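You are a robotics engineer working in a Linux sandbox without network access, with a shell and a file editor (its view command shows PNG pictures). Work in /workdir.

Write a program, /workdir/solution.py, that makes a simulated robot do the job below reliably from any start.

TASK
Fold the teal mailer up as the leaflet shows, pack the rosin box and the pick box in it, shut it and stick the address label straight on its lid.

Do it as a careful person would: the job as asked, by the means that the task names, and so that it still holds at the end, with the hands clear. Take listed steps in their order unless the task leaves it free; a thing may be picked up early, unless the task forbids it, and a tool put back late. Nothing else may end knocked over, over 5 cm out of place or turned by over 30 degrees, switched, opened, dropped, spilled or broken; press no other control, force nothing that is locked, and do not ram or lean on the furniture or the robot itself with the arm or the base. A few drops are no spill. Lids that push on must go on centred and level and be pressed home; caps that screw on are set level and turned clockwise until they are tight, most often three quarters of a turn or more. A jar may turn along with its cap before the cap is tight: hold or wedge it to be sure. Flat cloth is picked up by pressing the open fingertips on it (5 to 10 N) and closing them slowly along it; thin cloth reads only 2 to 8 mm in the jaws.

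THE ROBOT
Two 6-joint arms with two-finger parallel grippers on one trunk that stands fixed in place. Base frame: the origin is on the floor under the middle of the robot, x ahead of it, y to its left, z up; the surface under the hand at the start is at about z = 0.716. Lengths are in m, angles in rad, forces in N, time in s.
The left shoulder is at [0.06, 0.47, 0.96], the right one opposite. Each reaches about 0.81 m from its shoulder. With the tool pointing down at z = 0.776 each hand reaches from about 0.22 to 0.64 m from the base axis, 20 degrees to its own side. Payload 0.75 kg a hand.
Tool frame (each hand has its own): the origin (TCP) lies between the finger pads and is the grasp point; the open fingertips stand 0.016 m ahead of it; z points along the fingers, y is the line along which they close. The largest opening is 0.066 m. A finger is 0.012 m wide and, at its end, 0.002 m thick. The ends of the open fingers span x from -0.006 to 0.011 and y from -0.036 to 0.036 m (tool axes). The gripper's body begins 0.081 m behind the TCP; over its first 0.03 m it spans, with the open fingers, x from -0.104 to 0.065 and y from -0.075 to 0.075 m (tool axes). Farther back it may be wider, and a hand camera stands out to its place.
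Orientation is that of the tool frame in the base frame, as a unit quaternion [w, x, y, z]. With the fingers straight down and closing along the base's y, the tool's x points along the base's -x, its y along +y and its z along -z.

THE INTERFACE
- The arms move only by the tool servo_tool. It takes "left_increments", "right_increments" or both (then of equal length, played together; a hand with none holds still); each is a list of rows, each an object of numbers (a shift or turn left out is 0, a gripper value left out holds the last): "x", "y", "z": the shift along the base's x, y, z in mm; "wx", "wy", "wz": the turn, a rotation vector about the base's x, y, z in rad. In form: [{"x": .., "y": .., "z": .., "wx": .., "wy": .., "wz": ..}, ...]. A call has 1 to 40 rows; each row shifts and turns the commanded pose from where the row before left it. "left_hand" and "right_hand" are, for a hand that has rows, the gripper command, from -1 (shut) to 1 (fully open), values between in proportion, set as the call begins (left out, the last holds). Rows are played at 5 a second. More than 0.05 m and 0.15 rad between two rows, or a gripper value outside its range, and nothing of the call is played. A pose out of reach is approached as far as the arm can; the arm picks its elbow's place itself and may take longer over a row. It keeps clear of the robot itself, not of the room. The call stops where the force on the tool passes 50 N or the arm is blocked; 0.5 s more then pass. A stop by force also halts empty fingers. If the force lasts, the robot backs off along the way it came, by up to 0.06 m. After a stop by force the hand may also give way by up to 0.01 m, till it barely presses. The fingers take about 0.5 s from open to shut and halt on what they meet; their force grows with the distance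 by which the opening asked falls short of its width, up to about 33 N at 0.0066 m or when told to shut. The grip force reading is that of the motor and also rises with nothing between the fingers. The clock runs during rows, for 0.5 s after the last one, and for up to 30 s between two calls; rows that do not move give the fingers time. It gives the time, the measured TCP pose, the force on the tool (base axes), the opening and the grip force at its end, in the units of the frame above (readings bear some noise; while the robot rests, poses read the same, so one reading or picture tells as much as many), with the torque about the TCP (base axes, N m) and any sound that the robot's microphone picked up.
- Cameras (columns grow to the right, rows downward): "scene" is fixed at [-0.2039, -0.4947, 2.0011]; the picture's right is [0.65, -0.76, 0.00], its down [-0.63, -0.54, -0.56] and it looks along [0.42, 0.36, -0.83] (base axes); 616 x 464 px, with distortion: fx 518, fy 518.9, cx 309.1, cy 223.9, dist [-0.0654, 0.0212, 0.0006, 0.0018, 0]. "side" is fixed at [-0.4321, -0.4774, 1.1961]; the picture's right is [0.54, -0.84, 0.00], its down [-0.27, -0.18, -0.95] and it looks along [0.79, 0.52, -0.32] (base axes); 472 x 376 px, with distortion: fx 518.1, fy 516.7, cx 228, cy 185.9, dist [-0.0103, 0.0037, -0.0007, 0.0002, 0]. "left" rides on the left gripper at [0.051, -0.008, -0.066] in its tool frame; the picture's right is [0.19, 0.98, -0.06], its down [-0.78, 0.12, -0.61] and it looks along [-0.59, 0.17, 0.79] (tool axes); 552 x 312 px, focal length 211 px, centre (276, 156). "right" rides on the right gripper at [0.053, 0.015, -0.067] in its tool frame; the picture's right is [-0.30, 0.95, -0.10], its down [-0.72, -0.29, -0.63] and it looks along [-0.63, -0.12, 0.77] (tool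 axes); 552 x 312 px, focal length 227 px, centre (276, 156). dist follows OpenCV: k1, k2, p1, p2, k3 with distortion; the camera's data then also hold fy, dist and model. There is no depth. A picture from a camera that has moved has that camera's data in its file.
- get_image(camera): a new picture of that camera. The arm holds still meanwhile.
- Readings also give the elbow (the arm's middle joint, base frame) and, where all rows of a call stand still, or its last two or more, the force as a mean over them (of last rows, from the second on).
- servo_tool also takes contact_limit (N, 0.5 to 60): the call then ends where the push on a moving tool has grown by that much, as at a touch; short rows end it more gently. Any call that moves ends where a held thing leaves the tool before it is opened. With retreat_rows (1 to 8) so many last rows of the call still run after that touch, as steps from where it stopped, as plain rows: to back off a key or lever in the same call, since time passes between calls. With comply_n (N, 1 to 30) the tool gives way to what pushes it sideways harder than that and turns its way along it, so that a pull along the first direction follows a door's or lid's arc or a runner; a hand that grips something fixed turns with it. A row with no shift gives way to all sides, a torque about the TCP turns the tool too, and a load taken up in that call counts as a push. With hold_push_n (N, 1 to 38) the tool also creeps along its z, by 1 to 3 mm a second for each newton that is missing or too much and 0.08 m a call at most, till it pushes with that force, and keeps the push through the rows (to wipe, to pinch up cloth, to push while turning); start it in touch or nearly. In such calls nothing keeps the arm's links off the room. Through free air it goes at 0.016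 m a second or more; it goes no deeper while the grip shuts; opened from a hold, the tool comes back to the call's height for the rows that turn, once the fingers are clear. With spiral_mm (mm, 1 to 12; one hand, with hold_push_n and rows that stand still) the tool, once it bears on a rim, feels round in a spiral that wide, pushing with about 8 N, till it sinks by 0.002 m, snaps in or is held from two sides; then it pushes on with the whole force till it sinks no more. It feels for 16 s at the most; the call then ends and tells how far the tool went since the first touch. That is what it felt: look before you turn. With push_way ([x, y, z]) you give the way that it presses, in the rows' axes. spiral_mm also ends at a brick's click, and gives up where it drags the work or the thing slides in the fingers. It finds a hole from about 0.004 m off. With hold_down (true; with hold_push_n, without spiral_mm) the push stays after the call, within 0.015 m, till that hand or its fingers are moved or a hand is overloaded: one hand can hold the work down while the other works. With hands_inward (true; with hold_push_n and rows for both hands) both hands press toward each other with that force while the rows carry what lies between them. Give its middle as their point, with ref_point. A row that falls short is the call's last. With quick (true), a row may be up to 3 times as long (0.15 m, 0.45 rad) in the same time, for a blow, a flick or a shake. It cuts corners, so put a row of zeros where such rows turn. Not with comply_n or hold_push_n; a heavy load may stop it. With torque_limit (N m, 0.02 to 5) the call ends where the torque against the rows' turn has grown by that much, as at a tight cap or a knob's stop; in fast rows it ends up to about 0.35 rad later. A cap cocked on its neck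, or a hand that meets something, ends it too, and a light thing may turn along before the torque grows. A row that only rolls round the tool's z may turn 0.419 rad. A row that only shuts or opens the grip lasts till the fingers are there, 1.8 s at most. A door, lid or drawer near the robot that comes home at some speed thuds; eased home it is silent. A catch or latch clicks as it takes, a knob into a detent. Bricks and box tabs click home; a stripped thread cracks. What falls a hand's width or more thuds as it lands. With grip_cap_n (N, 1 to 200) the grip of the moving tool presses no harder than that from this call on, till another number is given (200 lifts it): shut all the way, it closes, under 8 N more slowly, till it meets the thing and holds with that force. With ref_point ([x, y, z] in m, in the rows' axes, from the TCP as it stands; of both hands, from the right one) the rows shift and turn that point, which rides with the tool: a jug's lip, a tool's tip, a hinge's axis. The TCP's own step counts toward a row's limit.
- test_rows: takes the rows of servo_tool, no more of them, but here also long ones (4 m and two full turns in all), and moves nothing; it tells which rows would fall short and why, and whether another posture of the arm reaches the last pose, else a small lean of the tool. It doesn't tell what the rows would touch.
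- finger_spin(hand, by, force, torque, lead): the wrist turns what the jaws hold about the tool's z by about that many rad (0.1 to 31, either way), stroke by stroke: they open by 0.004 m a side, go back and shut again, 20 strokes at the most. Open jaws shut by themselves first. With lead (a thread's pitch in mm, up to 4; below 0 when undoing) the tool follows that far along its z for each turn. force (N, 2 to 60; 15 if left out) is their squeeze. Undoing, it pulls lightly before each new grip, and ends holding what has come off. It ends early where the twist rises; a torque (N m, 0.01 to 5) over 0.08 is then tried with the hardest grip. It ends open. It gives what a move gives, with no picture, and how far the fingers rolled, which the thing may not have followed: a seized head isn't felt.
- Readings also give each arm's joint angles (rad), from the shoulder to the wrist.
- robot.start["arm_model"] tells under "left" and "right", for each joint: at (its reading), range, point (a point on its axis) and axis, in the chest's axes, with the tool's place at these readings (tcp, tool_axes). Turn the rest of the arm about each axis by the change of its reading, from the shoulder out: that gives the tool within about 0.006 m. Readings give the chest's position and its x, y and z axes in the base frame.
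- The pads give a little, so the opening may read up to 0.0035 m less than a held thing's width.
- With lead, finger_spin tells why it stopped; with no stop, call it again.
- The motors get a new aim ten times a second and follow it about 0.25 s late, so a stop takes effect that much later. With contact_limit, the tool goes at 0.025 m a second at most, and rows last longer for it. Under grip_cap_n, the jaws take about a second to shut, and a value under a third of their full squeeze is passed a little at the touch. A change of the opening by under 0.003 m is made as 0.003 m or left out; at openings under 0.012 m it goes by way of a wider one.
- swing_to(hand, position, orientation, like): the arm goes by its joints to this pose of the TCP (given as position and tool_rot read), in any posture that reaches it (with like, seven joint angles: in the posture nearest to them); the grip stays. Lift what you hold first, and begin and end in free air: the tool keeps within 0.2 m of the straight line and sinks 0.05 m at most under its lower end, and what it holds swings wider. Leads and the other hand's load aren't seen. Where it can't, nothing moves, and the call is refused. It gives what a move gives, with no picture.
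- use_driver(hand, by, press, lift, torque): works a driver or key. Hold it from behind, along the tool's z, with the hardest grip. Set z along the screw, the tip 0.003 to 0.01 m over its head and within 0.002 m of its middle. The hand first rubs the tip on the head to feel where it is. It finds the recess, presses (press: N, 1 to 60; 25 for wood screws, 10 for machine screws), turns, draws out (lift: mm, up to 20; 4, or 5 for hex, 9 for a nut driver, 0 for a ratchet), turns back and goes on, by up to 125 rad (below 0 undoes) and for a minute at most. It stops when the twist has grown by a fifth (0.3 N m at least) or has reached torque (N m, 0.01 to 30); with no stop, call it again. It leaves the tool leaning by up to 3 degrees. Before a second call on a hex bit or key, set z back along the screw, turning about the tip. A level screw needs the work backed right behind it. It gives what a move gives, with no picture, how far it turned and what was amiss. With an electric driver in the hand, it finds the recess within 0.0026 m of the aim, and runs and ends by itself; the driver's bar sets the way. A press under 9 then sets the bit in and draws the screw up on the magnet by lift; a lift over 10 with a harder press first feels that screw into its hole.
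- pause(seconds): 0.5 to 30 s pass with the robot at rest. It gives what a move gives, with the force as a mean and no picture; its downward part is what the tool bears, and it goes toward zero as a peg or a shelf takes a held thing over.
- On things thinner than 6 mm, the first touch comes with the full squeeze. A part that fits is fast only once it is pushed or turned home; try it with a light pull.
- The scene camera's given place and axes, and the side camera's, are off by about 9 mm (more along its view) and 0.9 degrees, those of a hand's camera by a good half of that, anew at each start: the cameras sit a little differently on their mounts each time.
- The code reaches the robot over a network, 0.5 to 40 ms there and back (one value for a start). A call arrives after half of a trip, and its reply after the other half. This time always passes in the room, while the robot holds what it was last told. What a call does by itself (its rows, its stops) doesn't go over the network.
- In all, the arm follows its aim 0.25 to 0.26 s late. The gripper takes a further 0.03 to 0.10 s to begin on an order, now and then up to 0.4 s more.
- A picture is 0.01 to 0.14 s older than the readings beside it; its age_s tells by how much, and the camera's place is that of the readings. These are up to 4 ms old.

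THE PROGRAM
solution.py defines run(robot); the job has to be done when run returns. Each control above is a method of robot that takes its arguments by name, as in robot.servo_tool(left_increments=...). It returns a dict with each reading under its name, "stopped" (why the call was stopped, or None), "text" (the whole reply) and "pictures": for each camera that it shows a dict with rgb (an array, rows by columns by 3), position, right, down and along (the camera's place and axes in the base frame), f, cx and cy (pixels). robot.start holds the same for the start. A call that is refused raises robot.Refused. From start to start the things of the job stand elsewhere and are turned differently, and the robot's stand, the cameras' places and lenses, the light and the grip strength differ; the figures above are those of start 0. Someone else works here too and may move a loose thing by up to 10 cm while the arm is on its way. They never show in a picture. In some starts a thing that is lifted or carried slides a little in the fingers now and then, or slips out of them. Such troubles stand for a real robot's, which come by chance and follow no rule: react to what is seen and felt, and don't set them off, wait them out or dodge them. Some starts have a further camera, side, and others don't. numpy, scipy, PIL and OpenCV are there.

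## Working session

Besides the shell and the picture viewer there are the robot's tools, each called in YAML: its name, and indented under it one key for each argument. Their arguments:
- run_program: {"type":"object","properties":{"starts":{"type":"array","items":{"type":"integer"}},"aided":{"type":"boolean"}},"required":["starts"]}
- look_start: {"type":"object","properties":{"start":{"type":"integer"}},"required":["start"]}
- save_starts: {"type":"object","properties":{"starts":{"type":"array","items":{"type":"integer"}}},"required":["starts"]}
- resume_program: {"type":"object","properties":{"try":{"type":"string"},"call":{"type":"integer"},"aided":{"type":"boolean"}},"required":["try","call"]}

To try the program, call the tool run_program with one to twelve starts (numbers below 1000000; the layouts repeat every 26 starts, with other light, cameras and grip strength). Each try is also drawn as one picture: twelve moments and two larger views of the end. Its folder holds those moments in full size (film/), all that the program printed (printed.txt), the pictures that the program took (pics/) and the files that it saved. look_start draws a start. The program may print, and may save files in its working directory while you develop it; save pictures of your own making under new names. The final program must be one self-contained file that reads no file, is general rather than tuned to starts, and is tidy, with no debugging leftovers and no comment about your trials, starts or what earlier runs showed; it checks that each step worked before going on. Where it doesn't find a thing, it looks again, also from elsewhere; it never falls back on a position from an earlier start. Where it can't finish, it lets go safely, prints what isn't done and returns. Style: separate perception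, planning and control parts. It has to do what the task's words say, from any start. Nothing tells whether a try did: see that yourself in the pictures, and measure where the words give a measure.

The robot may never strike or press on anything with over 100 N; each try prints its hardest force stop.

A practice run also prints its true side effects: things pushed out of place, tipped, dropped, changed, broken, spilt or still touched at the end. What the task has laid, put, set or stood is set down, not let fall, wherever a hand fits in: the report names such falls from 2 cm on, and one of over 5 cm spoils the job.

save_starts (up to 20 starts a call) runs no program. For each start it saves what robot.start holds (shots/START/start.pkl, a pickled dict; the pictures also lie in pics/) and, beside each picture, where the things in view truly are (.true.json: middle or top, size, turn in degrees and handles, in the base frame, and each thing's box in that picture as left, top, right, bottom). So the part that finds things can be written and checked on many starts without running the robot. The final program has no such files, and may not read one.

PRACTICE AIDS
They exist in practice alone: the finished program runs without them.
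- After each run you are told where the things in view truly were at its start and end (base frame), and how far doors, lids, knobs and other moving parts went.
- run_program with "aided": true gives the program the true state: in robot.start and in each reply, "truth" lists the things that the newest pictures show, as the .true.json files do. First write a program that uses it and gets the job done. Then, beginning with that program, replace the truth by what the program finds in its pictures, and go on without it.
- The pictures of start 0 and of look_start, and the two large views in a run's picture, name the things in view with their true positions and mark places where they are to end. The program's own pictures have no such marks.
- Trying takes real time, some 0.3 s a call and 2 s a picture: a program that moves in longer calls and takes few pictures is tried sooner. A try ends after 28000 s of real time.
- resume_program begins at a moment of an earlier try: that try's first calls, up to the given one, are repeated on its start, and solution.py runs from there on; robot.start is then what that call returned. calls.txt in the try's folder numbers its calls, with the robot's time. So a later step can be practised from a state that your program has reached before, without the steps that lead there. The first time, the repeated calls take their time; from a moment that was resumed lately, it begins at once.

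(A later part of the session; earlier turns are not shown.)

```bash
cd /workdir && wc -l src/*.py && cat src/d_control.py
```

```text
    97 src/a_geometry.py
   204 src/b_models.py
   596 src/c_perception.py
   205 src/d_control.py
   208 src/e_planning.py
   570 src/f_skills.py
   216 src/g_job.py
  2096 total
# ======================================================================================
# Control
# ======================================================================================

class Trouble(Exception):
    """A step cannot be done or did not work."""


def row(twist):
    return dict(zip(("x", "y", "z", "wx", "wy", "wz"), np.r_[twist[:3] / MM, twist[3:]].tolist()))


class Servo:
    """Learns how far one soft arm rests from its command, so that commands can lead by that much.

    Its unknowns: the error of the command as booked here (6), and each joint's friction (6) and sag (6).
    """

    STIFFNESS = np.array([100, 265, 227, 78, 37, 10.0])

    def __init__(self, arm, q):
        self.arm = arm
        self.state = np.r_[np.zeros(6), 3, 19, 10, 5, 5, 6, 0, 3.7, 1.5, 16, 3, 0] * 1e-3
        self.cov = np.diag(np.square(np.r_[np.zeros(6), 2, 6, 4, 2, 2, 2, 0.1, 0.7, 1.5, 8, 8, 20] * 1e-3))
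        self.way = np.zeros(6)
        self.rebook(q)

    def rebook(self, q):
        """Guess the robot's own command anew, after it has set it by itself."""
        self.command = self.arm.forward(q + self.lead(q, 0))
        self.state[:6] = 0
        self.cov[:6] = 0
        self.cov[:, :6] = 0
        self.cov[:6, :6] = np.diag([0.012] * 3 + [0.04] * 3) ** 2

    @staticmethod
    def loaded(weight):
        """The friction of the two big joints grows with the weight that they bear."""
        return np.r_[1, 0.4 + 0.6 * abs(weight[1]) / 7, 0.6 + 0.4 * abs(weight[2]) / 3, 1, 1, 1]

    def lead(self, q, way):
        weight = self.arm.gravity(q)
        return self.state[6:12] * self.loaded(weight) * way - self.state[12:] * weight

    def bearable(self, q, push):
        """The share of a push that, with the joints' friction on top, stays under the robot's force stop."""
        friction = np.linalg.pinv(self.arm.jacobian(q).T, 1e-2) @ (self.STIFFNESS * (self.lead(q, self.way) - self.lead(q, 0)))
        return next((share for share in (1, 0.9, 0.8, 0.7) if np.linalg.norm((share * push + friction)[:3]) < 43), 0.6)

    def learn(self, q, settled):
        """Update from where the arm came to rest in free air; settled marks joints that kept one way."""
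        aim = self.arm.inverse(self.command, q)
        if aim is None:
            return
        weight = self.arm.gravity(q)
        to_joints = np.linalg.pinv(self.arm.jacobian(aim), 1e-3)
        slopes = np.c_[-to_joints[:, :3], -to_joints[:, 3:] @ self.command.R,
                       np.diag(self.way * self.loaded(weight)), -np.diag(weight)]
        noise = np.where(settled, [0.002, 0.003, 0.004, 0.005, 0.005, 0.005], self.state[6:12] + 0.005)
        surprise = aim - q - slopes @ self.state
        self.cov += np.diag(np.square(np.r_[[0.1] * 3, [0.2] * 3, [0.15] * 6, 0, 0.03, 0.08, 0.5, 0.5, 1] * 1e-3))
        expected = slopes @ self.cov @ slopes.T
        noise = noise ** 2 * np.maximum(1, surprise ** 2 / (np.diag(expected) + noise ** 2) / 3)
        gain = self.cov @ slopes.T @ np.linalg.inv(expected + np.diag(noise))
        self.state += gain @ surprise
        self.cov -= gain @ slopes @ self.cov
        self.command = self.command.nudged(np.r_[self.state[:3], self.command.R @ self.state[3:6]])
        self.state[:6] = 0


class Arms:
    """Moves the fingertips along paths given in the world's frame."""

    def __init__(self, robot, world):
        self.robot, self.world = robot, world
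        self.reading = robot.start
        self.servos = {hand: Servo(world.arms[hand], world.joints[hand]) for hand in HANDS}
        self.push = {hand: np.zeros(6) for hand in HANDS}
        self.heard = ""

    def look(self, camera):
        view = View(camera, self.robot.get_image(camera=camera)["pictures"][camera])
        self.world.place(view)
        return view

    def _call(self, **arguments):
        self.reading = self.robot.servo_tool(**arguments)
        self.world.follow(self.reading)
        self.heard += self.reading["text"]
        return not self.reading["stopped"] and "out of reach" not in self.reading["text"]

    def _take_over(self, moving):
        """After a stop both commands are the measured poses: book that, and restore an idle hand's."""
        for hand, servo in self.servos.items():
            wanted = servo.command
            if hand in moving or self.reading["stopped"]:
                servo.rebook(self.world.joints[hand])
            if hand not in moving:
                idle, owed = hand, servo.command.twist_to(wanted)
        if len(moving) == 1 and self.reading["stopped"]:
            self.servos[idle].command = self.servos[idle].command.nudged(owed)
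            self._call(**{idle + "_increments": [row(owed / 3)] * 3})

    def joint_path(self, hand, tips, seed=None):
        """True joint angles for each fingertip pose, or None if one is out of reach."""
        arm, to_base, from_tip = self.world.arms[hand], self.world.base(hand).inverse(), TIP.inverse()
        path = [self.world.true_joints(hand) if seed is None else seed]
        for tip in tips:
            path.append(arm.inverse(to_base * tip * from_tip, path[-1]))
            if path[-1] is None:
                return None
        return np.array(path) if arm.slack(np.array(path[1:])) > -0.02 else None

    def swing(self, hand, goal):
        """Poses along the straight line to the goal, turned as the joints would turn them."""
        arm, base, start = self.world.arms[hand], self.world.base(hand), self.world.tip(hand)
        first = self.world.true_joints(hand)
        last = arm.posture(base.inverse() * goal * TIP.inverse(), first)
        if last is None:
            raise Trouble(f"the {hand} hand cannot reach where it has to go")
        return [Pose(start.p + share * (goal.p - start.p), base.R @ arm.forward(first + share * (last - first)).R)
                for share in (0.25, 0.5, 0.75, 1)]

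    def _rows(self, hand, tips, pushes):
        """Rows that lead the soft joints so that the fingertips follow the poses and give the pushes."""
        world, servo, arm = self.world, self.servos[hand], self.world.arms[hand]
        path = self.joint_path(hand, tips)
        if path is None:
            raise Trouble(f"the {hand} hand cannot reach where it has to go")
        rows, travel = [], world.travel[hand]
        for before, true, push in zip(path, path[1:], pushes):
            to_joints = (arm.jacobian(true, (arm.forward(true) * TIP).p) / servo.STIFFNESS).T
            load, more_load = to_joints @ push, to_joints @ (push - self.push[hand])
            servo.way = np.clip(servo.way + (true - before + more_load) / 0.0015, -1, 1)
            travel = np.clip(travel + (true - before) / 0.0015, -1, 1)
            q = true - world.joint_error(hand, true, travel)
            aim = q + servo.lead(q, servo.way) + load * servo.bearable(q, push)
            command = arm.forward(np.clip(aim, *(arm.limits + [0.01, -0.01]).T))
            step = servo.command.twist_to(command)
            step /= max(1, np.linalg.norm(step[:3]) / 0.049, np.linalg.norm(step[3:]) / 0.148)
            servo.command, self.push[hand] = servo.command.nudged(step), push
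            rows.append(row(step))
        last = np.diff(path[-6:], axis=0)
        return rows, np.all(last * servo.way > -1e-4, axis=0) & (np.abs(last.sum(axis=0)) > 0.006)

    def move(self, paths, speed=0.12, push=None, grip=None, free=False, carrying=False, **options):
        """Take each hand through its list of fingertip poses, the lists in step with each other.

        push: the force and torque that a hand is to exert (one for the path, or one for each pose);
        grip: its opening; free: nothing is touched, so the servo may learn from the move;
        carrying: it matters if something slips from the fingers.
        """
        paths = {hand: [path] if isinstance(path, Pose) else list(path) for hand, path in paths.items()}
        count = max(map(len, paths.values()))
        corners, forces = {}, {}
        for hand, path in paths.items():
            corners[hand] = [self.world.tip(hand)] + path + path[-1:] * (count - len(path))
            wanted = np.broadcast_to((push or {}).get(hand, np.zeros(6)), (count, 6))
            forces[hand] = np.vstack([self.push[hand], wanted])
        tips, pushes = {hand: [] for hand in paths}, {hand: [] for hand in paths}
        for i in range(count):
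            twists = {hand: corners[hand][i].twist_to(corners[hand][i + 1]) for hand in paths}
            steps = int(max(max(np.linalg.norm(t[:3]) / (0.2 * speed), np.linalg.norm(t[3:]) / 0.11)
                            for t in twists.values())) + 1
            shares = list(np.arange(1, steps + 1) / steps)
            if i == count - 1:
                shares[-1:] = [1 - 0.4 / steps, 1 - 0.1 / steps, 1]
            for hand in paths:
                tips[hand] += [corners[hand][i].nudged(twists[hand] * s) for s in shares]
                pushes[hand] += [forces[hand][i] * (1 - s) + forces[hand][i + 1] * s for s in shares]
        options.update({hand + "_hand": float(np.clip(2 * width / FULL_OPENING - 1, -1, 1))
                        for hand, width in (grip or {}).items()})
        done, total = 0, len(next(iter(tips.values())))
        if any(self.joint_path(hand, tips[hand]) is None for hand in paths):
            raise Trouble("a hand cannot reach where it has to go")
        while done < total:
            plans = {hand: self._rows(hand, tips[hand][done:done + 40], pushes[hand][done:done + 40]) for hand in paths}
            if self._call(**{hand + "_increments": rows for hand, (rows, _) in plans.items()}, **options):
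                done += 40
                continue
            slipped = re.search(r"stopped in row (\d+).*held thing left", self.reading["text"])
            self._take_over(paths)
            if carrying or not slipped:
                raise Trouble("a move was cut short")
            done, free = done + int(slipped[1]), False
        if free:
            for hand, (_, settled) in plans.items():
                self.servos[hand].learn(self.world.joints[hand], settled)

    def reach(self, paths, within=1.5 * MM, **options):
        """A move through free air, corrected until the fingertips are where they should be."""
        self.move(paths, free=True, **options)
        goals = {hand: path[-1] for hand, path in paths.items()}
        for _ in range(3):
            off = {hand: [goal] for hand, goal in goals.items()
                   if np.linalg.norm(goal.p - self.world.tip(hand).p) > within}
            if off:
                self.move(off, speed=0.06, free=True)

    def grip(self, hand, width, **options):
        self._call(**{hand + "_increments": [{"x": 0.0}] * 3,
                      hand + "_hand": float(np.clip(2 * width / FULL_OPENING - 1, -1, 1))}, **options)
        return self.world.opening[hand]
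```

```bash
cd /workdir && cat src/f_skills.py | head -520
```

```text
# ======================================================================================
# Skills: what the hands do
# ======================================================================================

PARKED = Place(225, -72, 150, out=12, fore=10, twist=20)
HOLD_FLOOR = Place(40, -15, 5, out=44)
HOLD_FLAP = Place(146, 0, 5, out=44)
HOLD_WALL = Place(72, -12, 69, out=74)
BOX_SEATS = {"pick box": Pose([27 * MM, 1 * MM, CARD / 2]), "rosin box": Pose([-29 * MM, 1 * MM, CARD / 2])}
LABEL_SEAT = Pose([20 * MM, 1 * MM, 64.5 * MM])
LABEL_WATCH = Place(75, 0, 43, out=8)


class Hands:
    """Moves the hands through places in a frame: the mailer's, unless another is given."""

    def __init__(self, world, arms):
        self.world, self.arms, self.bench, self.frame = world, arms, None, None

    @property
    def room(self):
        return Room(self.world, self.bench.things)

    def at(self, frame):
        twin = copy.copy(self)
        twin.frame = frame
        return twin

    def poses(self, hand, places):
        return [(self.frame or self.world.mailer) * place.pose(hand) for place in places]

    def go(self, hand, *places, opening=None, **options):
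        turn = (self.frame or self.world.mailer).R
        self.arms.move({hand: self.poses(hand, places)}, push={hand: [(place.wrench(hand) @ turn.T).ravel() for place in places]},
                       grip=None if opening is None else {hand: opening * MM}, **options)

    def fly(self, hand, first, *places, opening=None, **options):
        poses = self.poses(hand, (first, *places))
        self.arms.move({hand: self.arms.swing(hand, poses[0]) + poses[1:]}, speed=0.2, free=True,
                       grip=None if opening is None else {hand: opening * MM}, **options)

    def settle(self, hand, *places, within=1.5, opening=None, **options):
        self.arms.reach({hand: self.poses(hand, places)}, within * MM,
                        grip=None if opening is None else {hand: opening * MM}, **options)

    def point(self, hand, place):
        """Where the point of the hand that the place speaks of is now (mailer's frame, mm, as for the right hand)."""
        on_hand = place.pose(hand).inverse()(place.but(aside=0).pose(hand).p)
        return (self.world.mailer.inverse() * self.world.tip(hand))(on_hand) * [SIDE[hand], 1, 1] / MM

    def grip(self, hand, opening, **options):
        return self.arms.grip(hand, opening * MM, **options) / MM

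    def wait(self, seconds):
        self.arms.robot.pause(seconds=seconds)

    def clicks(self):
        return self.arms.heard.count("click")

    def survey(self, *hands, guesses=()):
        """Find the mailer and its creases anew, with the fixed cameras and those of these hands."""
        views = [self.arms.look(camera) for camera in (*self.world.fixed, *hands)]
        brushed = {name: self.angle(name) for name in ("front", "back", "lid", "tuck", "left wing", "right wing")}
        self.check(self.world.find_mailer(views, [brushed, *guesses]), "the mailer does not look as it should")
        return views

    def aim(self, hand):
        """A last look before the hand touches the mailer."""
        before = self.world.mailer
        self.survey(hand)
        self.check(np.linalg.norm(before.twist_to(self.world.mailer) * [1, 1, 0, 0, 0, 0.15]) < 25 * MM, "the mailer has moved")

    def expect(self, degrees, spread=8):
        self.world.assume_creases(degrees, spread)

    def angle(self, crease):
        return self.world.creases[crease] / DEG

    def check(self, condition, complaint):
        if not condition:
            raise Trouble(complaint)


class Folding(Hands):
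    """The folding steps. Each begins and ends with both hands parked beside the mailer."""

    def stands(self, side):
        return bool(self.angle(side + " outer") > 70)

    def hold_place(self, hand):
        return HOLD_WALL if self.stands(hand) else HOLD_FLAP

    @staticmethod
    def above(place):
        return place.moved(x=60, y=-15, z=30) if place.values["z"] > 50 else place.moved(x=5, z=100)

    def hold(self, hand, place=None):
        place = place or self.hold_place(hand)
        self.fly(hand, self.above(place), place.moved(z=10), opening=50 if place is HOLD_WALL else 60)
        self.go(hand, place, place.but(press=10), speed=0.04)
        self.go(hand, place.but(z=self.point(hand, place)[2], press=24))

    def unhold(self, hand, place=None):
        place = place or self.hold_place(hand)
        self.go(hand, place, place.moved(z=5), place.moved(z=15), self.above(place))
        self.fly(hand, PARKED, opening=66)

    def let_go(self, hand, held=None):
        self.fly(hand, PARKED, opening=66)
        self.unhold(OTHER[hand], held)

    def pinch_up(self, hand, pivot, lean, way):
        """Raise a flat flap a little: one finger presses at the pivot, the other bites the flap's edge."""
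        def leaning(angle, opening=66, press=0):
            return pivot.but(**{lean: way * angle}, press=press, aside=np.sign(pivot.values["aside"]) * opening / 2)

        self.fly(hand, pivot.moved(z=100), pivot.moved(z=30), opening=66)
        self.aim(hand)
        self.settle(hand, pivot.moved(z=5))
        self.go(hand, pivot, pivot.but(press=16), speed=0.03)
        card = self.point(hand, pivot)[2]
        self.go(hand, leaning(-4.2, press=16))
        table = self.point(hand, leaning(0, -66))[2]
        level = np.clip((table - card) / 66 / DEG, -3.4, -1.7) + 0.2
        self.go(hand, leaning(level, press=18))
        self.go(hand, *[leaning(level + lift, 61, 19) for lift in (0, 0, 0, 0, 0.2, 0.4, 0.6, 0.8, 1, 1.2)], opening=0, grip_cap_n=9)
        opening = self.grip(hand, 0)
        self.check(54 < opening < 65, "the finger missed the flap's edge")
        pivot = pivot.moved(**{"y": -3 * way} if lean == "fore" else {"x": -3})
        self.go(hand, *[leaning(angle, opening, 20) for angle in (1, 5, 10, 16, 22)])
        opening = self.grip(hand, 0)
        self.go(hand, leaning(22, press=8), leaning(22), leaning(22).moved(z=5), leaning(22).moved(z=60),
                opening=66, grip_cap_n=200)
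        self.check(opening > 52, "the flap slipped off the finger")

    def raise_back_wall(self, hand):
        """Hook a finger behind the back ear and lift the wall by it."""
        if self.angle("back") < 10:
            self.pinch_up(hand, Place(106, 51.3, 1.5, aside=-33), "fore", 1)
            self.expect({"back": 4, hand + " back ear": 0}, 3)
        raised = self.angle("back")
        reach, height = polar(65.2, raised)
        hook = Place(107, 54 + reach, max(height - 10, -1), out=5, fore=-6, aside=27)
        self.fly(hand, hook.moved(z=60), hook.moved(z=40), opening=54)
        self.hold(OTHER[hand], HOLD_FLOOR)
        self.aim(hand)
        self.settle(hand, hook.moved(z=15), hook.moved(z=3))
        path = [hook.but(press=3), hook.moved(y=-9, forward=2.5), hook.moved(y=-9, z=1, forward=2.5)]
        for angle in np.linspace(raised + 11, 88, 7):
            fore = max(-6, angle - 68)
            reach, height = polar(61, angle) - polar(np.interp(angle, (45, 75), (2, 7)), 85 + fore)
            path.append(hook.but(x=105, y=51 + reach, z=height, fore=fore, out=np.interp(angle, (15, 60), (5, 22)), forward=2.5))
        self.go(hand, *path)
        self.wait(6)
        back = [place.moved(y=1, z=4).but(forward=0) for place in path[:-5:-1]]
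        self.go(hand, *back, back[-1].moved(x=8, z=31), back[-1].moved(x=70, y=-30, z=71))
        self.expect({hand + " back ear": 10})
        self.let_go(hand, HOLD_FLOOR)

    def fold_back_wall(self, hand):
        def pushing(angle):
            reach, height = polar(np.interp(angle, (45, 110), (90, 63)), angle) - polar(4, angle + 90)
            return Place(np.interp(angle, (45, 110), (66, 71)), 54 + reach, height, out=np.interp(angle, (130, 160), (66, 58)))

        self.hold(OTHER[hand])
        behind = pushing(45).but(y=180, z=32, out=64)
        self.fly(hand, behind.moved(x=120, y=-60, z=70), opening=0)
        self.aim(hand)
        self.go(hand, behind.moved(x=85, z=10), behind, free=True)
        self.go(hand, behind.but(y=155, z=58), *map(pushing, np.linspace(45, 163, 14)), pushing(163).but(press=4))
        self.wait(20)
        self.go(hand, *map(pushing, np.linspace(150, 75, 7)), pushing(75).moved(y=35), pushing(75).moved(x=110, y=35, z=20))
        self.expect({"left back ear": -15, "right back ear": -15})
        self.expect({"lid": 0, "tuck": 0, "left wing": 0, "right wing": 0}, 3)
        self.let_go(hand)

    def fold_front_wall(self, hand):
        if self.angle("front") < 10:
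            self.pinch_up(hand, Place(99, -51.3, 1.5, aside=33), "fore", -1)
            self.expect({"front": 6}, 4)
        raised = min(self.angle("front"), 70)
        reach, height = polar(61, raised)
        hook = Place(-5, -60.3 - reach, max(height - 13, -1), out=5, fore=5, aside=-33)

        def pushing(angle):
            reach, height = polar(61, angle) - polar(13, max(angle, 60)) - polar(1.5, angle + 90)
            return hook.but(y=-52 - reach, z=height, out=8, fore=np.interp(angle, (30, 150), (5, 30)),
                            aside=-33 if angle < 70 else -22, forward=-1 if angle < 70 else 0)

        self.fly(hand, hook.moved(z=60, out=3), opening=66)
        self.hold(OTHER[hand])
        self.aim(hand)
        self.settle(hand, hook.moved(z=20), hook.moved(z=3))
        self.go(hand, hook.but(press=3), hook.moved(y=12, forward=-1.5), *map(pushing, np.arange(raised + 19, 69, 10)), speed=0.1)
        self.go(hand, *map(pushing, range(75, 166, 10)), pushing(165).but(press=4), speed=0.1, opening=44)
        self.wait(4)
        self.go(hand, *map(pushing, range(165, 94, -10)), pushing(85).but(y=-70, z=55), pushing(85).but(y=-75, z=75),
                pushing(85).but(x=100, y=-80, z=100), speed=0.15)
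        self.expect({"left front ear": -25, "right front ear": -25}, 12)
        self.let_go(hand)

    def fold_ears(self, hand):
        self.hold(OTHER[hand])
        self.aim(hand)
        for end in (1, -1):
            track = ((36, -26, 10, 46), (39, 0, 11, 47), (34, 22, 19, 52), (25, 35, 26, 55), (12, 40, 32, 58),
                     (-3, 38, 35, 60), (-16, 31, 36, 61), (-23, 19, 37, 62))
            path = [Place(90 + x, end * (54 - y), z, out=out, aside=-24 * end) for x, y, z, out in track]
            start = path[0].but(x=100, y=106 * end, z=16, out=50, aside=0)
            self.fly(hand, start.moved(x=55, z=100), start.moved(x=30, z=50), start, opening=0)
            self.go(hand, start.but(x=115, y=96 * end), path[0].but(aside=0), path[1].but(aside=0))
            self.go(hand, path[2], opening=48)
            self.go(hand, *path[3:], speed=0.03)
            pinch = path[-1].but(y=end * 50, aside=0)
            self.go(hand, pinch, pinch, pinch, opening=9)
            self.wait(2)
            self.go(hand, *path[:2:-1], path[3].moved(x=22, z=15), path[3].moved(x=30, z=85), opening=48)
        self.expect({"front": 85, "back": 84}, 4)
        self.let_go(hand)

    def roll_side(self, hand):
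        """Curl the side over and press its top flat, so that all three creases keep some of their bend."""
        if self.angle(hand + " inner") < 12:
            self.pinch_up(hand, Place(159, 0, 1.5, twist=-90, aside=33), "out", -1)
            self.expect({hand + " inner": 6}, 4)
        hook = Place(227, -8, 3, out=4, fore=4, twist=-90, aside=-33)
        self.fly(hand, hook.moved(z=45), opening=66)
        self.hold(OTHER[hand])
        self.aim(hand)
        self.go(hand, hook, free=True)
        curl = ((216, 3), (211, 22), (200, 45), (180, 73), (150, 92), (115, 104), (85, 104))
        self.go(hand, *[hook.but(x=x, z=z, fore=np.interp(x, (120, 200), (16, 4))) for x, z in curl])
        self.go(hand, hook.but(x=140, z=125, fore=16), hook.but(x=240, y=-20, z=135))
        top = Place(62, 15, 74, out=72)
        self.fly(hand, top.but(x=215, z=130, out=25), top.but(x=200, z=62, out=30), opening=14)
        self.go(hand, top.but(x=165, z=62, out=38), top.but(x=135, z=80, out=50), top.but(x=100, z=98, out=66), top.but(x=70, z=97), top.but(z=85, press=2),
                top.but(press=10), speed=0.08)
        self.go(hand, top.but(z=68, press=20))
        self.wait(8)
        self.go(hand, top, top.moved(z=20), top.moved(x=80, z=50), top.moved(x=150, y=-30, z=70))

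    def lock_side(self, hand):
        def pushing(angle):
            reach, height = polar(np.interp(angle, (50, 80), (62, 54)), angle) + polar(2.5, angle - 90)
            return Place(93.2 + reach, -3, height, out=17, fore=8, twist=-90, aside=-25)

        def squeezing(lean, opening, depth):
            place = pushing(90).but(out=lean, aside=-opening / 2)
            x, z = np.array([96, 64.5]) - polar(depth, 90 - lean) - polar(0.089 * depth * (lean < 0), -lean)
            return place.but(x=max(x, 97) if lean > 0 else x, z=z)

        enough = 2 + 2 * self.stands(OTHER[hand])
        shut, astride = squeezing(-19, 21, 36), Place(89, -3, 32, out=-15, fore=8, twist=-90)
        if self.stands(hand):
            self.fly(hand, astride.but(x=130, y=-20, z=120, out=0), astride.but(z=80, out=0), squeezing(-10, 50, 20), opening=50)
        else:
            self.fly(hand, pushing(30).moved(x=80, z=100), pushing(30).moved(x=35, z=30), opening=50)
            self.go(hand, *map(pushing, (45, 55, 65, 76, 88)), squeezing(8, 50, 12), squeezing(-10, 50, 20))
        for lean, opening, depth in ((-24, 42, 32), (-24, 33, 34), (-22, 26, 35), (-19, 0, 36)):
            self.go(hand, squeezing(lean, max(opening, 21), depth), opening=opening)
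        self.go(hand, shut, opening=0, grip_cap_n=8)
        for force in (12, 18, 23, 28, 33):
            if self.clicks() < enough:
                self.go(hand, shut.but(press=force, inward=-3))
        self.go(hand, shut.moved(z=4))
        self.go(hand, astride, opening=40, grip_cap_n=200)
        self.go(hand, astride.but(z=45, out=-8), astride.but(z=80, out=0), astride.but(x=130, y=-20, z=120, out=0))
        self.check(self.clicks() >= enough, "the tabs did not click into their slots")

    def fold_side(self, hand):
        if self.angle(hand + " outer") < 25:
            self.roll_side(hand)
        else:
            self.hold(OTHER[hand])
            self.aim(hand)
        self.lock_side(hand)
        self.expect({f"{hand} {end} ear": 90 for end in ("front", "back")}, 1)
        self.expect({"front": 89, "back": 89}, 2)
        self.let_go(hand)

    def fold_tuck(self, hand):
        """Take the tuck flap by its side edge and roll it over with the wrist."""
        self.hold(OTHER[hand])
        self.aim(hand)
        _, y, z = panel_poses(Pose(), self.world.creases)["tuck"](PANELS["tuck"].pivot) / MM
        first = max(0, self.angle("back") + self.angle("lid") + self.angle("tuck") - 90)

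        def rolled(angle):
            up, ahead = polar(32, angle)
            return Place(54, y - ahead, z + up, out=90, twist=180, fore=angle)

        self.fly(hand, rolled(first).but(x=150, y=0, z=230), rolled(first).but(x=105), opening=40)
        self.settle(hand, rolled(first))
        self.grip(hand, 0)
        self.go(hand, *[rolled(angle).moved(fore=min(angle, 12)) for angle in np.linspace(first + 10, 150, 15)], opening=0)
        self.wait(8)
        self.go(hand, *map(rolled, np.linspace(140, 90, 6)))
        self.go(hand, rolled(90), rolled(90), rolled(90).but(x=100), rolled(90).moved(x=110, y=-30), opening=36)
        self.expect({hand + " wing": -8})
        self.expect({"lid": 0}, 4)
        self.let_go(hand)

    def fold_wing(self, hand):
        self.hold(OTHER[hand])
        self.aim(hand)
        _, y, z = panel_poses(Pose(), self.world.creases)["lid"]([0, 172 * MM, 0]) / MM
        track = ((42, 0), (37, 23), (27, 37), (13, 43), (-3, 41), (-17, 33), (-24, 20))
        path = [Place(82 + x, y - ahead, z, out=72, aside=-24) for x, ahead in track]
        start = path[0].but(y=y + 22, aside=0)
        self.fly(hand, start.moved(x=70, y=-50, z=20), start.moved(x=40), start, opening=0)
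        self.go(hand, path[0].but(aside=0))
        self.go(hand, path[1], opening=48)
        self.go(hand, *path[2:], speed=0.04)
        pinch = path[-1].but(y=y - 4, aside=0)
        self.go(hand, pinch, pinch, pinch, opening=9)
        self.wait(1)
        self.go(hand, *path[:2:-1], path[2], path[2].moved(x=50), opening=48)
        self.expect({"lid": 0}, 4)
        self.let_go(hand)

    def shut_lid(self, hand):
        """Bring the lid down with one fingertip on it and the other bending the tuck flap under."""
        creases = self.world.creases
        hinge = np.array([54.0, 0]) + polar(63, creases["back"] / DEG)

        def touching(lid, tuck):
            crease = hinge + polar(104.7, 90 + lid)
            return (crease - polar(42, 90 + lid) + polar(1.5, lid),
                    crease + polar(26, 90 + lid + tuck) + polar(1.5, lid + tuck))

        def wedge(lid, tuck, opening=None):
            on_lid, on_tuck = touching(lid, tuck)
            lean = np.arctan2(*(on_lid - on_tuck)[::-1]) / DEG
            return Place(10, *on_tuck, out=np.interp(lid, (0, 45), (28, 10)), fore=max(lean, -12), aside=-(opening or np.linalg.norm(on_lid - on_tuck)) / 2)

        def pressing(lid, fore, opening):
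            return Place(10, *touching(lid, 0)[0], out=10, fore=fore, aside=opening / 2)

        lid, tuck = (creases["back"] + creases["lid"]) / DEG - 90, creases["tuck"] / DEG
        if lid < 63:
            low = max(44, lid)
            self.fly(hand, wedge(lid, tuck, 48).moved(x=120, y=-40, z=40), opening=48)
            self.settle(hand, wedge(lid, tuck, 48).moved(z=35), wedge(lid, tuck, 48).moved(z=8))
            self.go(hand, *[wedge(a, b, 48).but(press=4) for a, b in np.linspace((lid, tuck), (low, 100), 8)], speed=0.04)
            self.go(hand, wedge(max(low, 47), 112).but(press=4), opening=42)
            self.go(hand, wedge(max(low, 50), 125).but(press=4), opening=36)
            self.go(hand, *[wedge(max(low, angle), 125).but(press=4) for angle in (56, 62, 68, 73)], speed=0.04)
            self.go(hand, pressing(74, 10, 44).but(press=3), opening=44)
        else:
            self.fly(hand, pressing(lid, -2, 54).moved(z=40), opening=54)
        self.go(hand, pressing(75, -2, 54).but(press=3), opening=54)
        self.go(hand, *[pressing(angle, -2, 54).but(press=5) for angle in (80, 85, 90)], speed=0.04)
        self.go(hand, pressing(90, -2, 54).but(press=14))
        self.wait(5)
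        self.go(hand, pressing(90, -2, 54), pressing(90, -2, 54).moved(z=70))
        self.fly(hand, PARKED, opening=66)
        self.expect({"tuck": 90, "left wing": 92, "right wing": 92}, 2)


class Handling(Folding):
    """Moves whole things: the mailer, the boxes and the label."""

    def __init__(self, world, arms):
        super().__init__(world, arms)
        self.carried = {}   # for a hand that holds a box: where it took it, and the box's width in mm

    def drag(self, goal, pull=3, press=6, lean=5):
        """Slide the mailer under two fingertips that press on flat parts of it."""
        stations, spots, paths, pushes = way_between(self.world.mailer, goal), {}, {}, {}
        for hand in HANDS:
            options = [Place(145, -18, 1.5, twist=-90)] + [Place(195, -25, 1.5, twist=twist) for twist in (-90, 90, 130, -130)]
            if self.angle(hand + " outer") + self.angle(hand + " inner") > 15:
                options = [Place(72, -15, 1.5, out=8, fore=8, twist=-90)]
            elif self.angle("back") < 10:
                options = [Place(x, y, 1.5, twist=twist) for x, y in ((135, 0), (135, 35), (190, 0), (190, 35), (112, 85), (100, 165))
                           for twist in (90, 130, -90)]
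            _, (spots[hand],) = roomiest(self.room, [(hand, [spot]) for spot in options], 0, stations)
            upright = [station * spots[hand].pose(hand) for station in stations[:1] * 2 + stations]
            way = unit(upright[-1].p - upright[0].p)
            paths[hand] = [pose.nudged(np.r_[0, 0, 0, cross(EZ, way) * lean * DEG]) for pose in upright]
            pushes[hand] = [np.r_[along * way - down * EZ, 0, 0, 0] for along, down in [(0, 0), (0, press)] + [(pull, press)] * 7]
            self.fly(hand, spots[hand].but(x=210, z=130), spots[hand].but(z=85), opening=0)
        self.arms.move({hand: path[0].shifted(10 * MM * EZ) for hand, path in paths.items()}, free=True)
        self.arms.move(paths, speed=0.06, push=pushes)
        self.world.assume_mailer(goal, 6 * MM, 0.04)
        self.arms.move({hand: paths[hand][-1:] + self.poses(hand, [spot.but(z=85), spot.but(x=210, z=130)])
                        for hand, spot in spots.items()})

    def carry(self, goal, squeeze=5):
        """Move the mailer, once its side walls stand, between the fingertips of both hands."""
        stations, paths, pushes = way_between(self.world.mailer, goal), {}, {}
        side = Place(96, -12, 38, out=52, inward=squeeze)
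        for hand in HANDS:
            places = [(stations[0], side)] + [(station, side.moved(z=5)) for station in stations] + [(goal, side)]
            paths[hand] = [frame * place.pose(hand) for frame, place in places]
            pushes[hand] = [(place.wrench(hand) @ frame.R.T).ravel() for frame, place in places]
            self.fly(hand, side.but(x=150, z=100, inward=0), side.but(x=104, inward=0), opening=56)
        self.arms.move(paths, speed=0.06, push=pushes)
        self.world.assume_mailer(goal, 6 * MM, 0.04)
        self.arms.move({hand: self.poses(hand, [side.but(x=106), side.but(x=150, z=100)]) for hand in HANDS}, speed=0.08)

    def take_box(self, hand, name):
        """Grip a box and lift it a little."""
        things, width = self.bench.things, BOXES[name][0] / MM
        self.check(name in things, f"the {name} is not in sight")
        things[name] = plan_box_grip(self.room, name, things[name], [hand])[2]
        for height in (120, 45, 28):
            self.at(things[name]).fly(hand, BOX_GRIP.moved(z=height), opening=66)
            self.check(self.bench.trace_box(name, self.arms.look(hand)), f"the {name} is not where it was")
        near = self.at(things[name])
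        near.settle(hand, BOX_GRIP.moved(z=23), within=2.5, opening=width + 18)
        near.go(hand, BOX_GRIP, speed=0.06)
        held = self.grip(hand, 0, grip_cap_n=12)
        self.check(abs(held - width) < 8, f"the fingers missed the {name}")
        self.carried[hand] = near.frame, held
        near.go(hand, BOX_GRIP.moved(z=BOX_LIFT), carrying=True)

    def put_box(self, hand, frame):
        """Set the held box down in the frame and draw the hand up."""
        near, width = self.at(frame), self.carried[hand][1]
        self.check(abs(self.grip(hand, 0) - width) < 5, "a box slipped from the fingers")
        near.go(hand, BOX_GRIP.moved(z=8), BOX_GRIP.but(press=3), speed=0.06, carrying=True)
        self.grip(hand, width + 9, grip_cap_n=200)
        del self.carried[hand]
        near.go(hand, BOX_GRIP.moved(z=75))

    def move_box(self, hand, goal):
        """Carry the held box low over the table and set it down."""
        start = self.world.tip(hand) * BOX_GRIP.moved(z=BOX_LIFT).pose(hand).inverse()
        self.arms.move({hand: [frame * BOX_GRIP.moved(z=BOX_LIFT).pose(hand) for frame in way_between(start, goal)]}, carrying=True)
        self.put_box(hand, goal)
        self.at(goal).go(hand, BOX_GRIP.moved(z=120))

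    def pack(self, hand, name):
        self.take_box(hand, name)
        self.fly(hand, BOX_GRIP.moved(x=215, z=BOX_LIFT + 5), carrying=True)
        self.aim(OTHER[hand])
        self.go(hand, BOX_GRIP.moved(x=150, y=-5, z=78), carrying=True)
        seat = self.world.mailer * BOX_SEATS[name]
        self.at(seat).settle(hand, BOX_GRIP.moved(z=76), within=2, carrying=True)
        self.put_box(hand, seat)
        self.grip(hand, 66)
        self.see_packed(hand, name, seat)
        self.go(hand, BOX_GRIP.moved(x=170, y=-20, z=110))
        self.fly(hand, PARKED)

    def see_packed(self, hand, name, seat):
        self.bench.things[name] = seat
        self.check(self.bench.trace_box(name, self.arms.look(hand)) and self.bench.packed(name), f"the {name} is not in the mailer")

    def take_label(self, hand):
        """Peel the label off its feeder. Gives the hand's place in the label's frame."""
        self.check("feeder" in self.bench.things, "the label is not in sight")
        label, views = self.bench.things["feeder"] * LABEL_ON_FEEDER, []
        for place in (Place(0, -20, 70, out=5, twist=90), Place(40, -15, 45, out=45, twist=90)):
            self.at(label).fly(hand, place, opening=66)
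            views.append(self.arms.look(hand))
        self.check(self.bench.trace_label(views), "the label is not where it was")
        near = self.at(self.bench.things["feeder"] * LABEL_ON_FEEDER)
        _, (over, beside, grip) = plan_label_grip(self.room, near.frame, [hand])
        near.fly(hand, over, opening=20)
        near.settle(hand, beside)
        near.settle(hand, grip, within=2)
        self.grip(hand, 0)
        near.go(hand, *[grip.moved(y=y, z=z) for y, z in ((2, 15), (8, 35), (20, 60), (20, 90))], speed=0.04)
        return grip

    def see_label(self, hand):
        """Where this hand's camera sees the label on the lid."""
        view = self.arms.look(hand)
        self.world.loosen_mailer(2 * MM, 0.015)
        self.world.see_mailer(view)
        seat = self.world.mailer * LABEL_SEAT
        self.check(self.bench.shows_label(view, seat), "the label is not on the lid")
        pose, _, plain = trace_rectangle([view], seat, LABEL, 0.08)
        return pose if plain > 0.3 else seat

    def lay_label(self, hand):
        """Lay the label straight on the lid; the other hand watches, and tacks it down before it is let go."""
        grip, helper = self.take_label(hand).but(z=3.5, out=64), OTHER[hand]
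        self.expect({"back": 90, "lid": 91, "tuck": 89, "left wing": 92, "right wing": 92}, 0.5)
        self.survey(helper)
        seat = frame = self.world.mailer * LABEL_SEAT
        self.at(seat).fly(helper, LABEL_WATCH, opening=66)
        self.at(frame).fly(hand, grip.moved(x=-5, y=7, z=70), grip.moved(x=-5, y=7, z=45))
        self.at(frame).go(hand, grip.moved(x=-2, y=3, z=25), grip.moved(z=10), grip, speed=0.03)
        for _ in range(3):
            seen = self.see_label(helper)
            seat = self.world.mailer * LABEL_SEAT
            error = seen.twist_to(seat)
            if np.linalg.norm(error[:2]) < 3 * MM and abs(error[5]) < 1.5 * DEG:
                break
            frame = seat * seen.inverse() * frame
            self.at(frame).go(hand, grip.moved(z=8), grip, speed=0.03)
        tack, loose = Place(15, 7, 0, out=25), grip.but(aside=-3)
        self.at(seat).go(helper, tack.moved(z=12), opening=40, free=True)
        self.at(seat).go(helper, tack, tack.but(press=10), speed=0.03)
        self.at(frame).go(hand, loose, opening=6)
        self.at(frame).go(hand, loose.moved(x=25, y=-10), speed=0.02)
        self.at(frame).go(hand, loose.moved(x=80, y=-20, z=50))
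        self.fly(hand, PARKED, opening=66)
        self.at(seat).go(helper, tack, tack.moved(z=20))
        self.fly(helper, PARKED, opening=66)

    def press_label(self, hand):
        """Dab all over the label with both fingertips, working away from where it already sticks."""
        self.at(self.world.mailer * LABEL_SEAT).fly(hand, LABEL_WATCH, opening=66)
        label = self.at(self.see_label(hand))
        dabs = [Place(x, y, 0, out=10) for line, x in enumerate(np.linspace(24, -24, 5))
                for y in np.linspace(17, -17, 5) * (-1) ** line]
        label.go(hand, *[dab.but(z=z, press=0 if z else 7) for dab in dabs for z in (5, 4, 0, 0, 5, 5)], opening=42)
        label.go(hand, LABEL_WATCH, opening=66)
        askew = wrap(self.see_label(hand).yaw - self.world.mailer.yaw)
        self.fly(hand, PARKED)
        self.check(abs(askew) < 5 * DEG, "the label sits askew")


class Rehearsal(Handling):
    """Goes through a step without the robot, to learn how much room it takes."""
```

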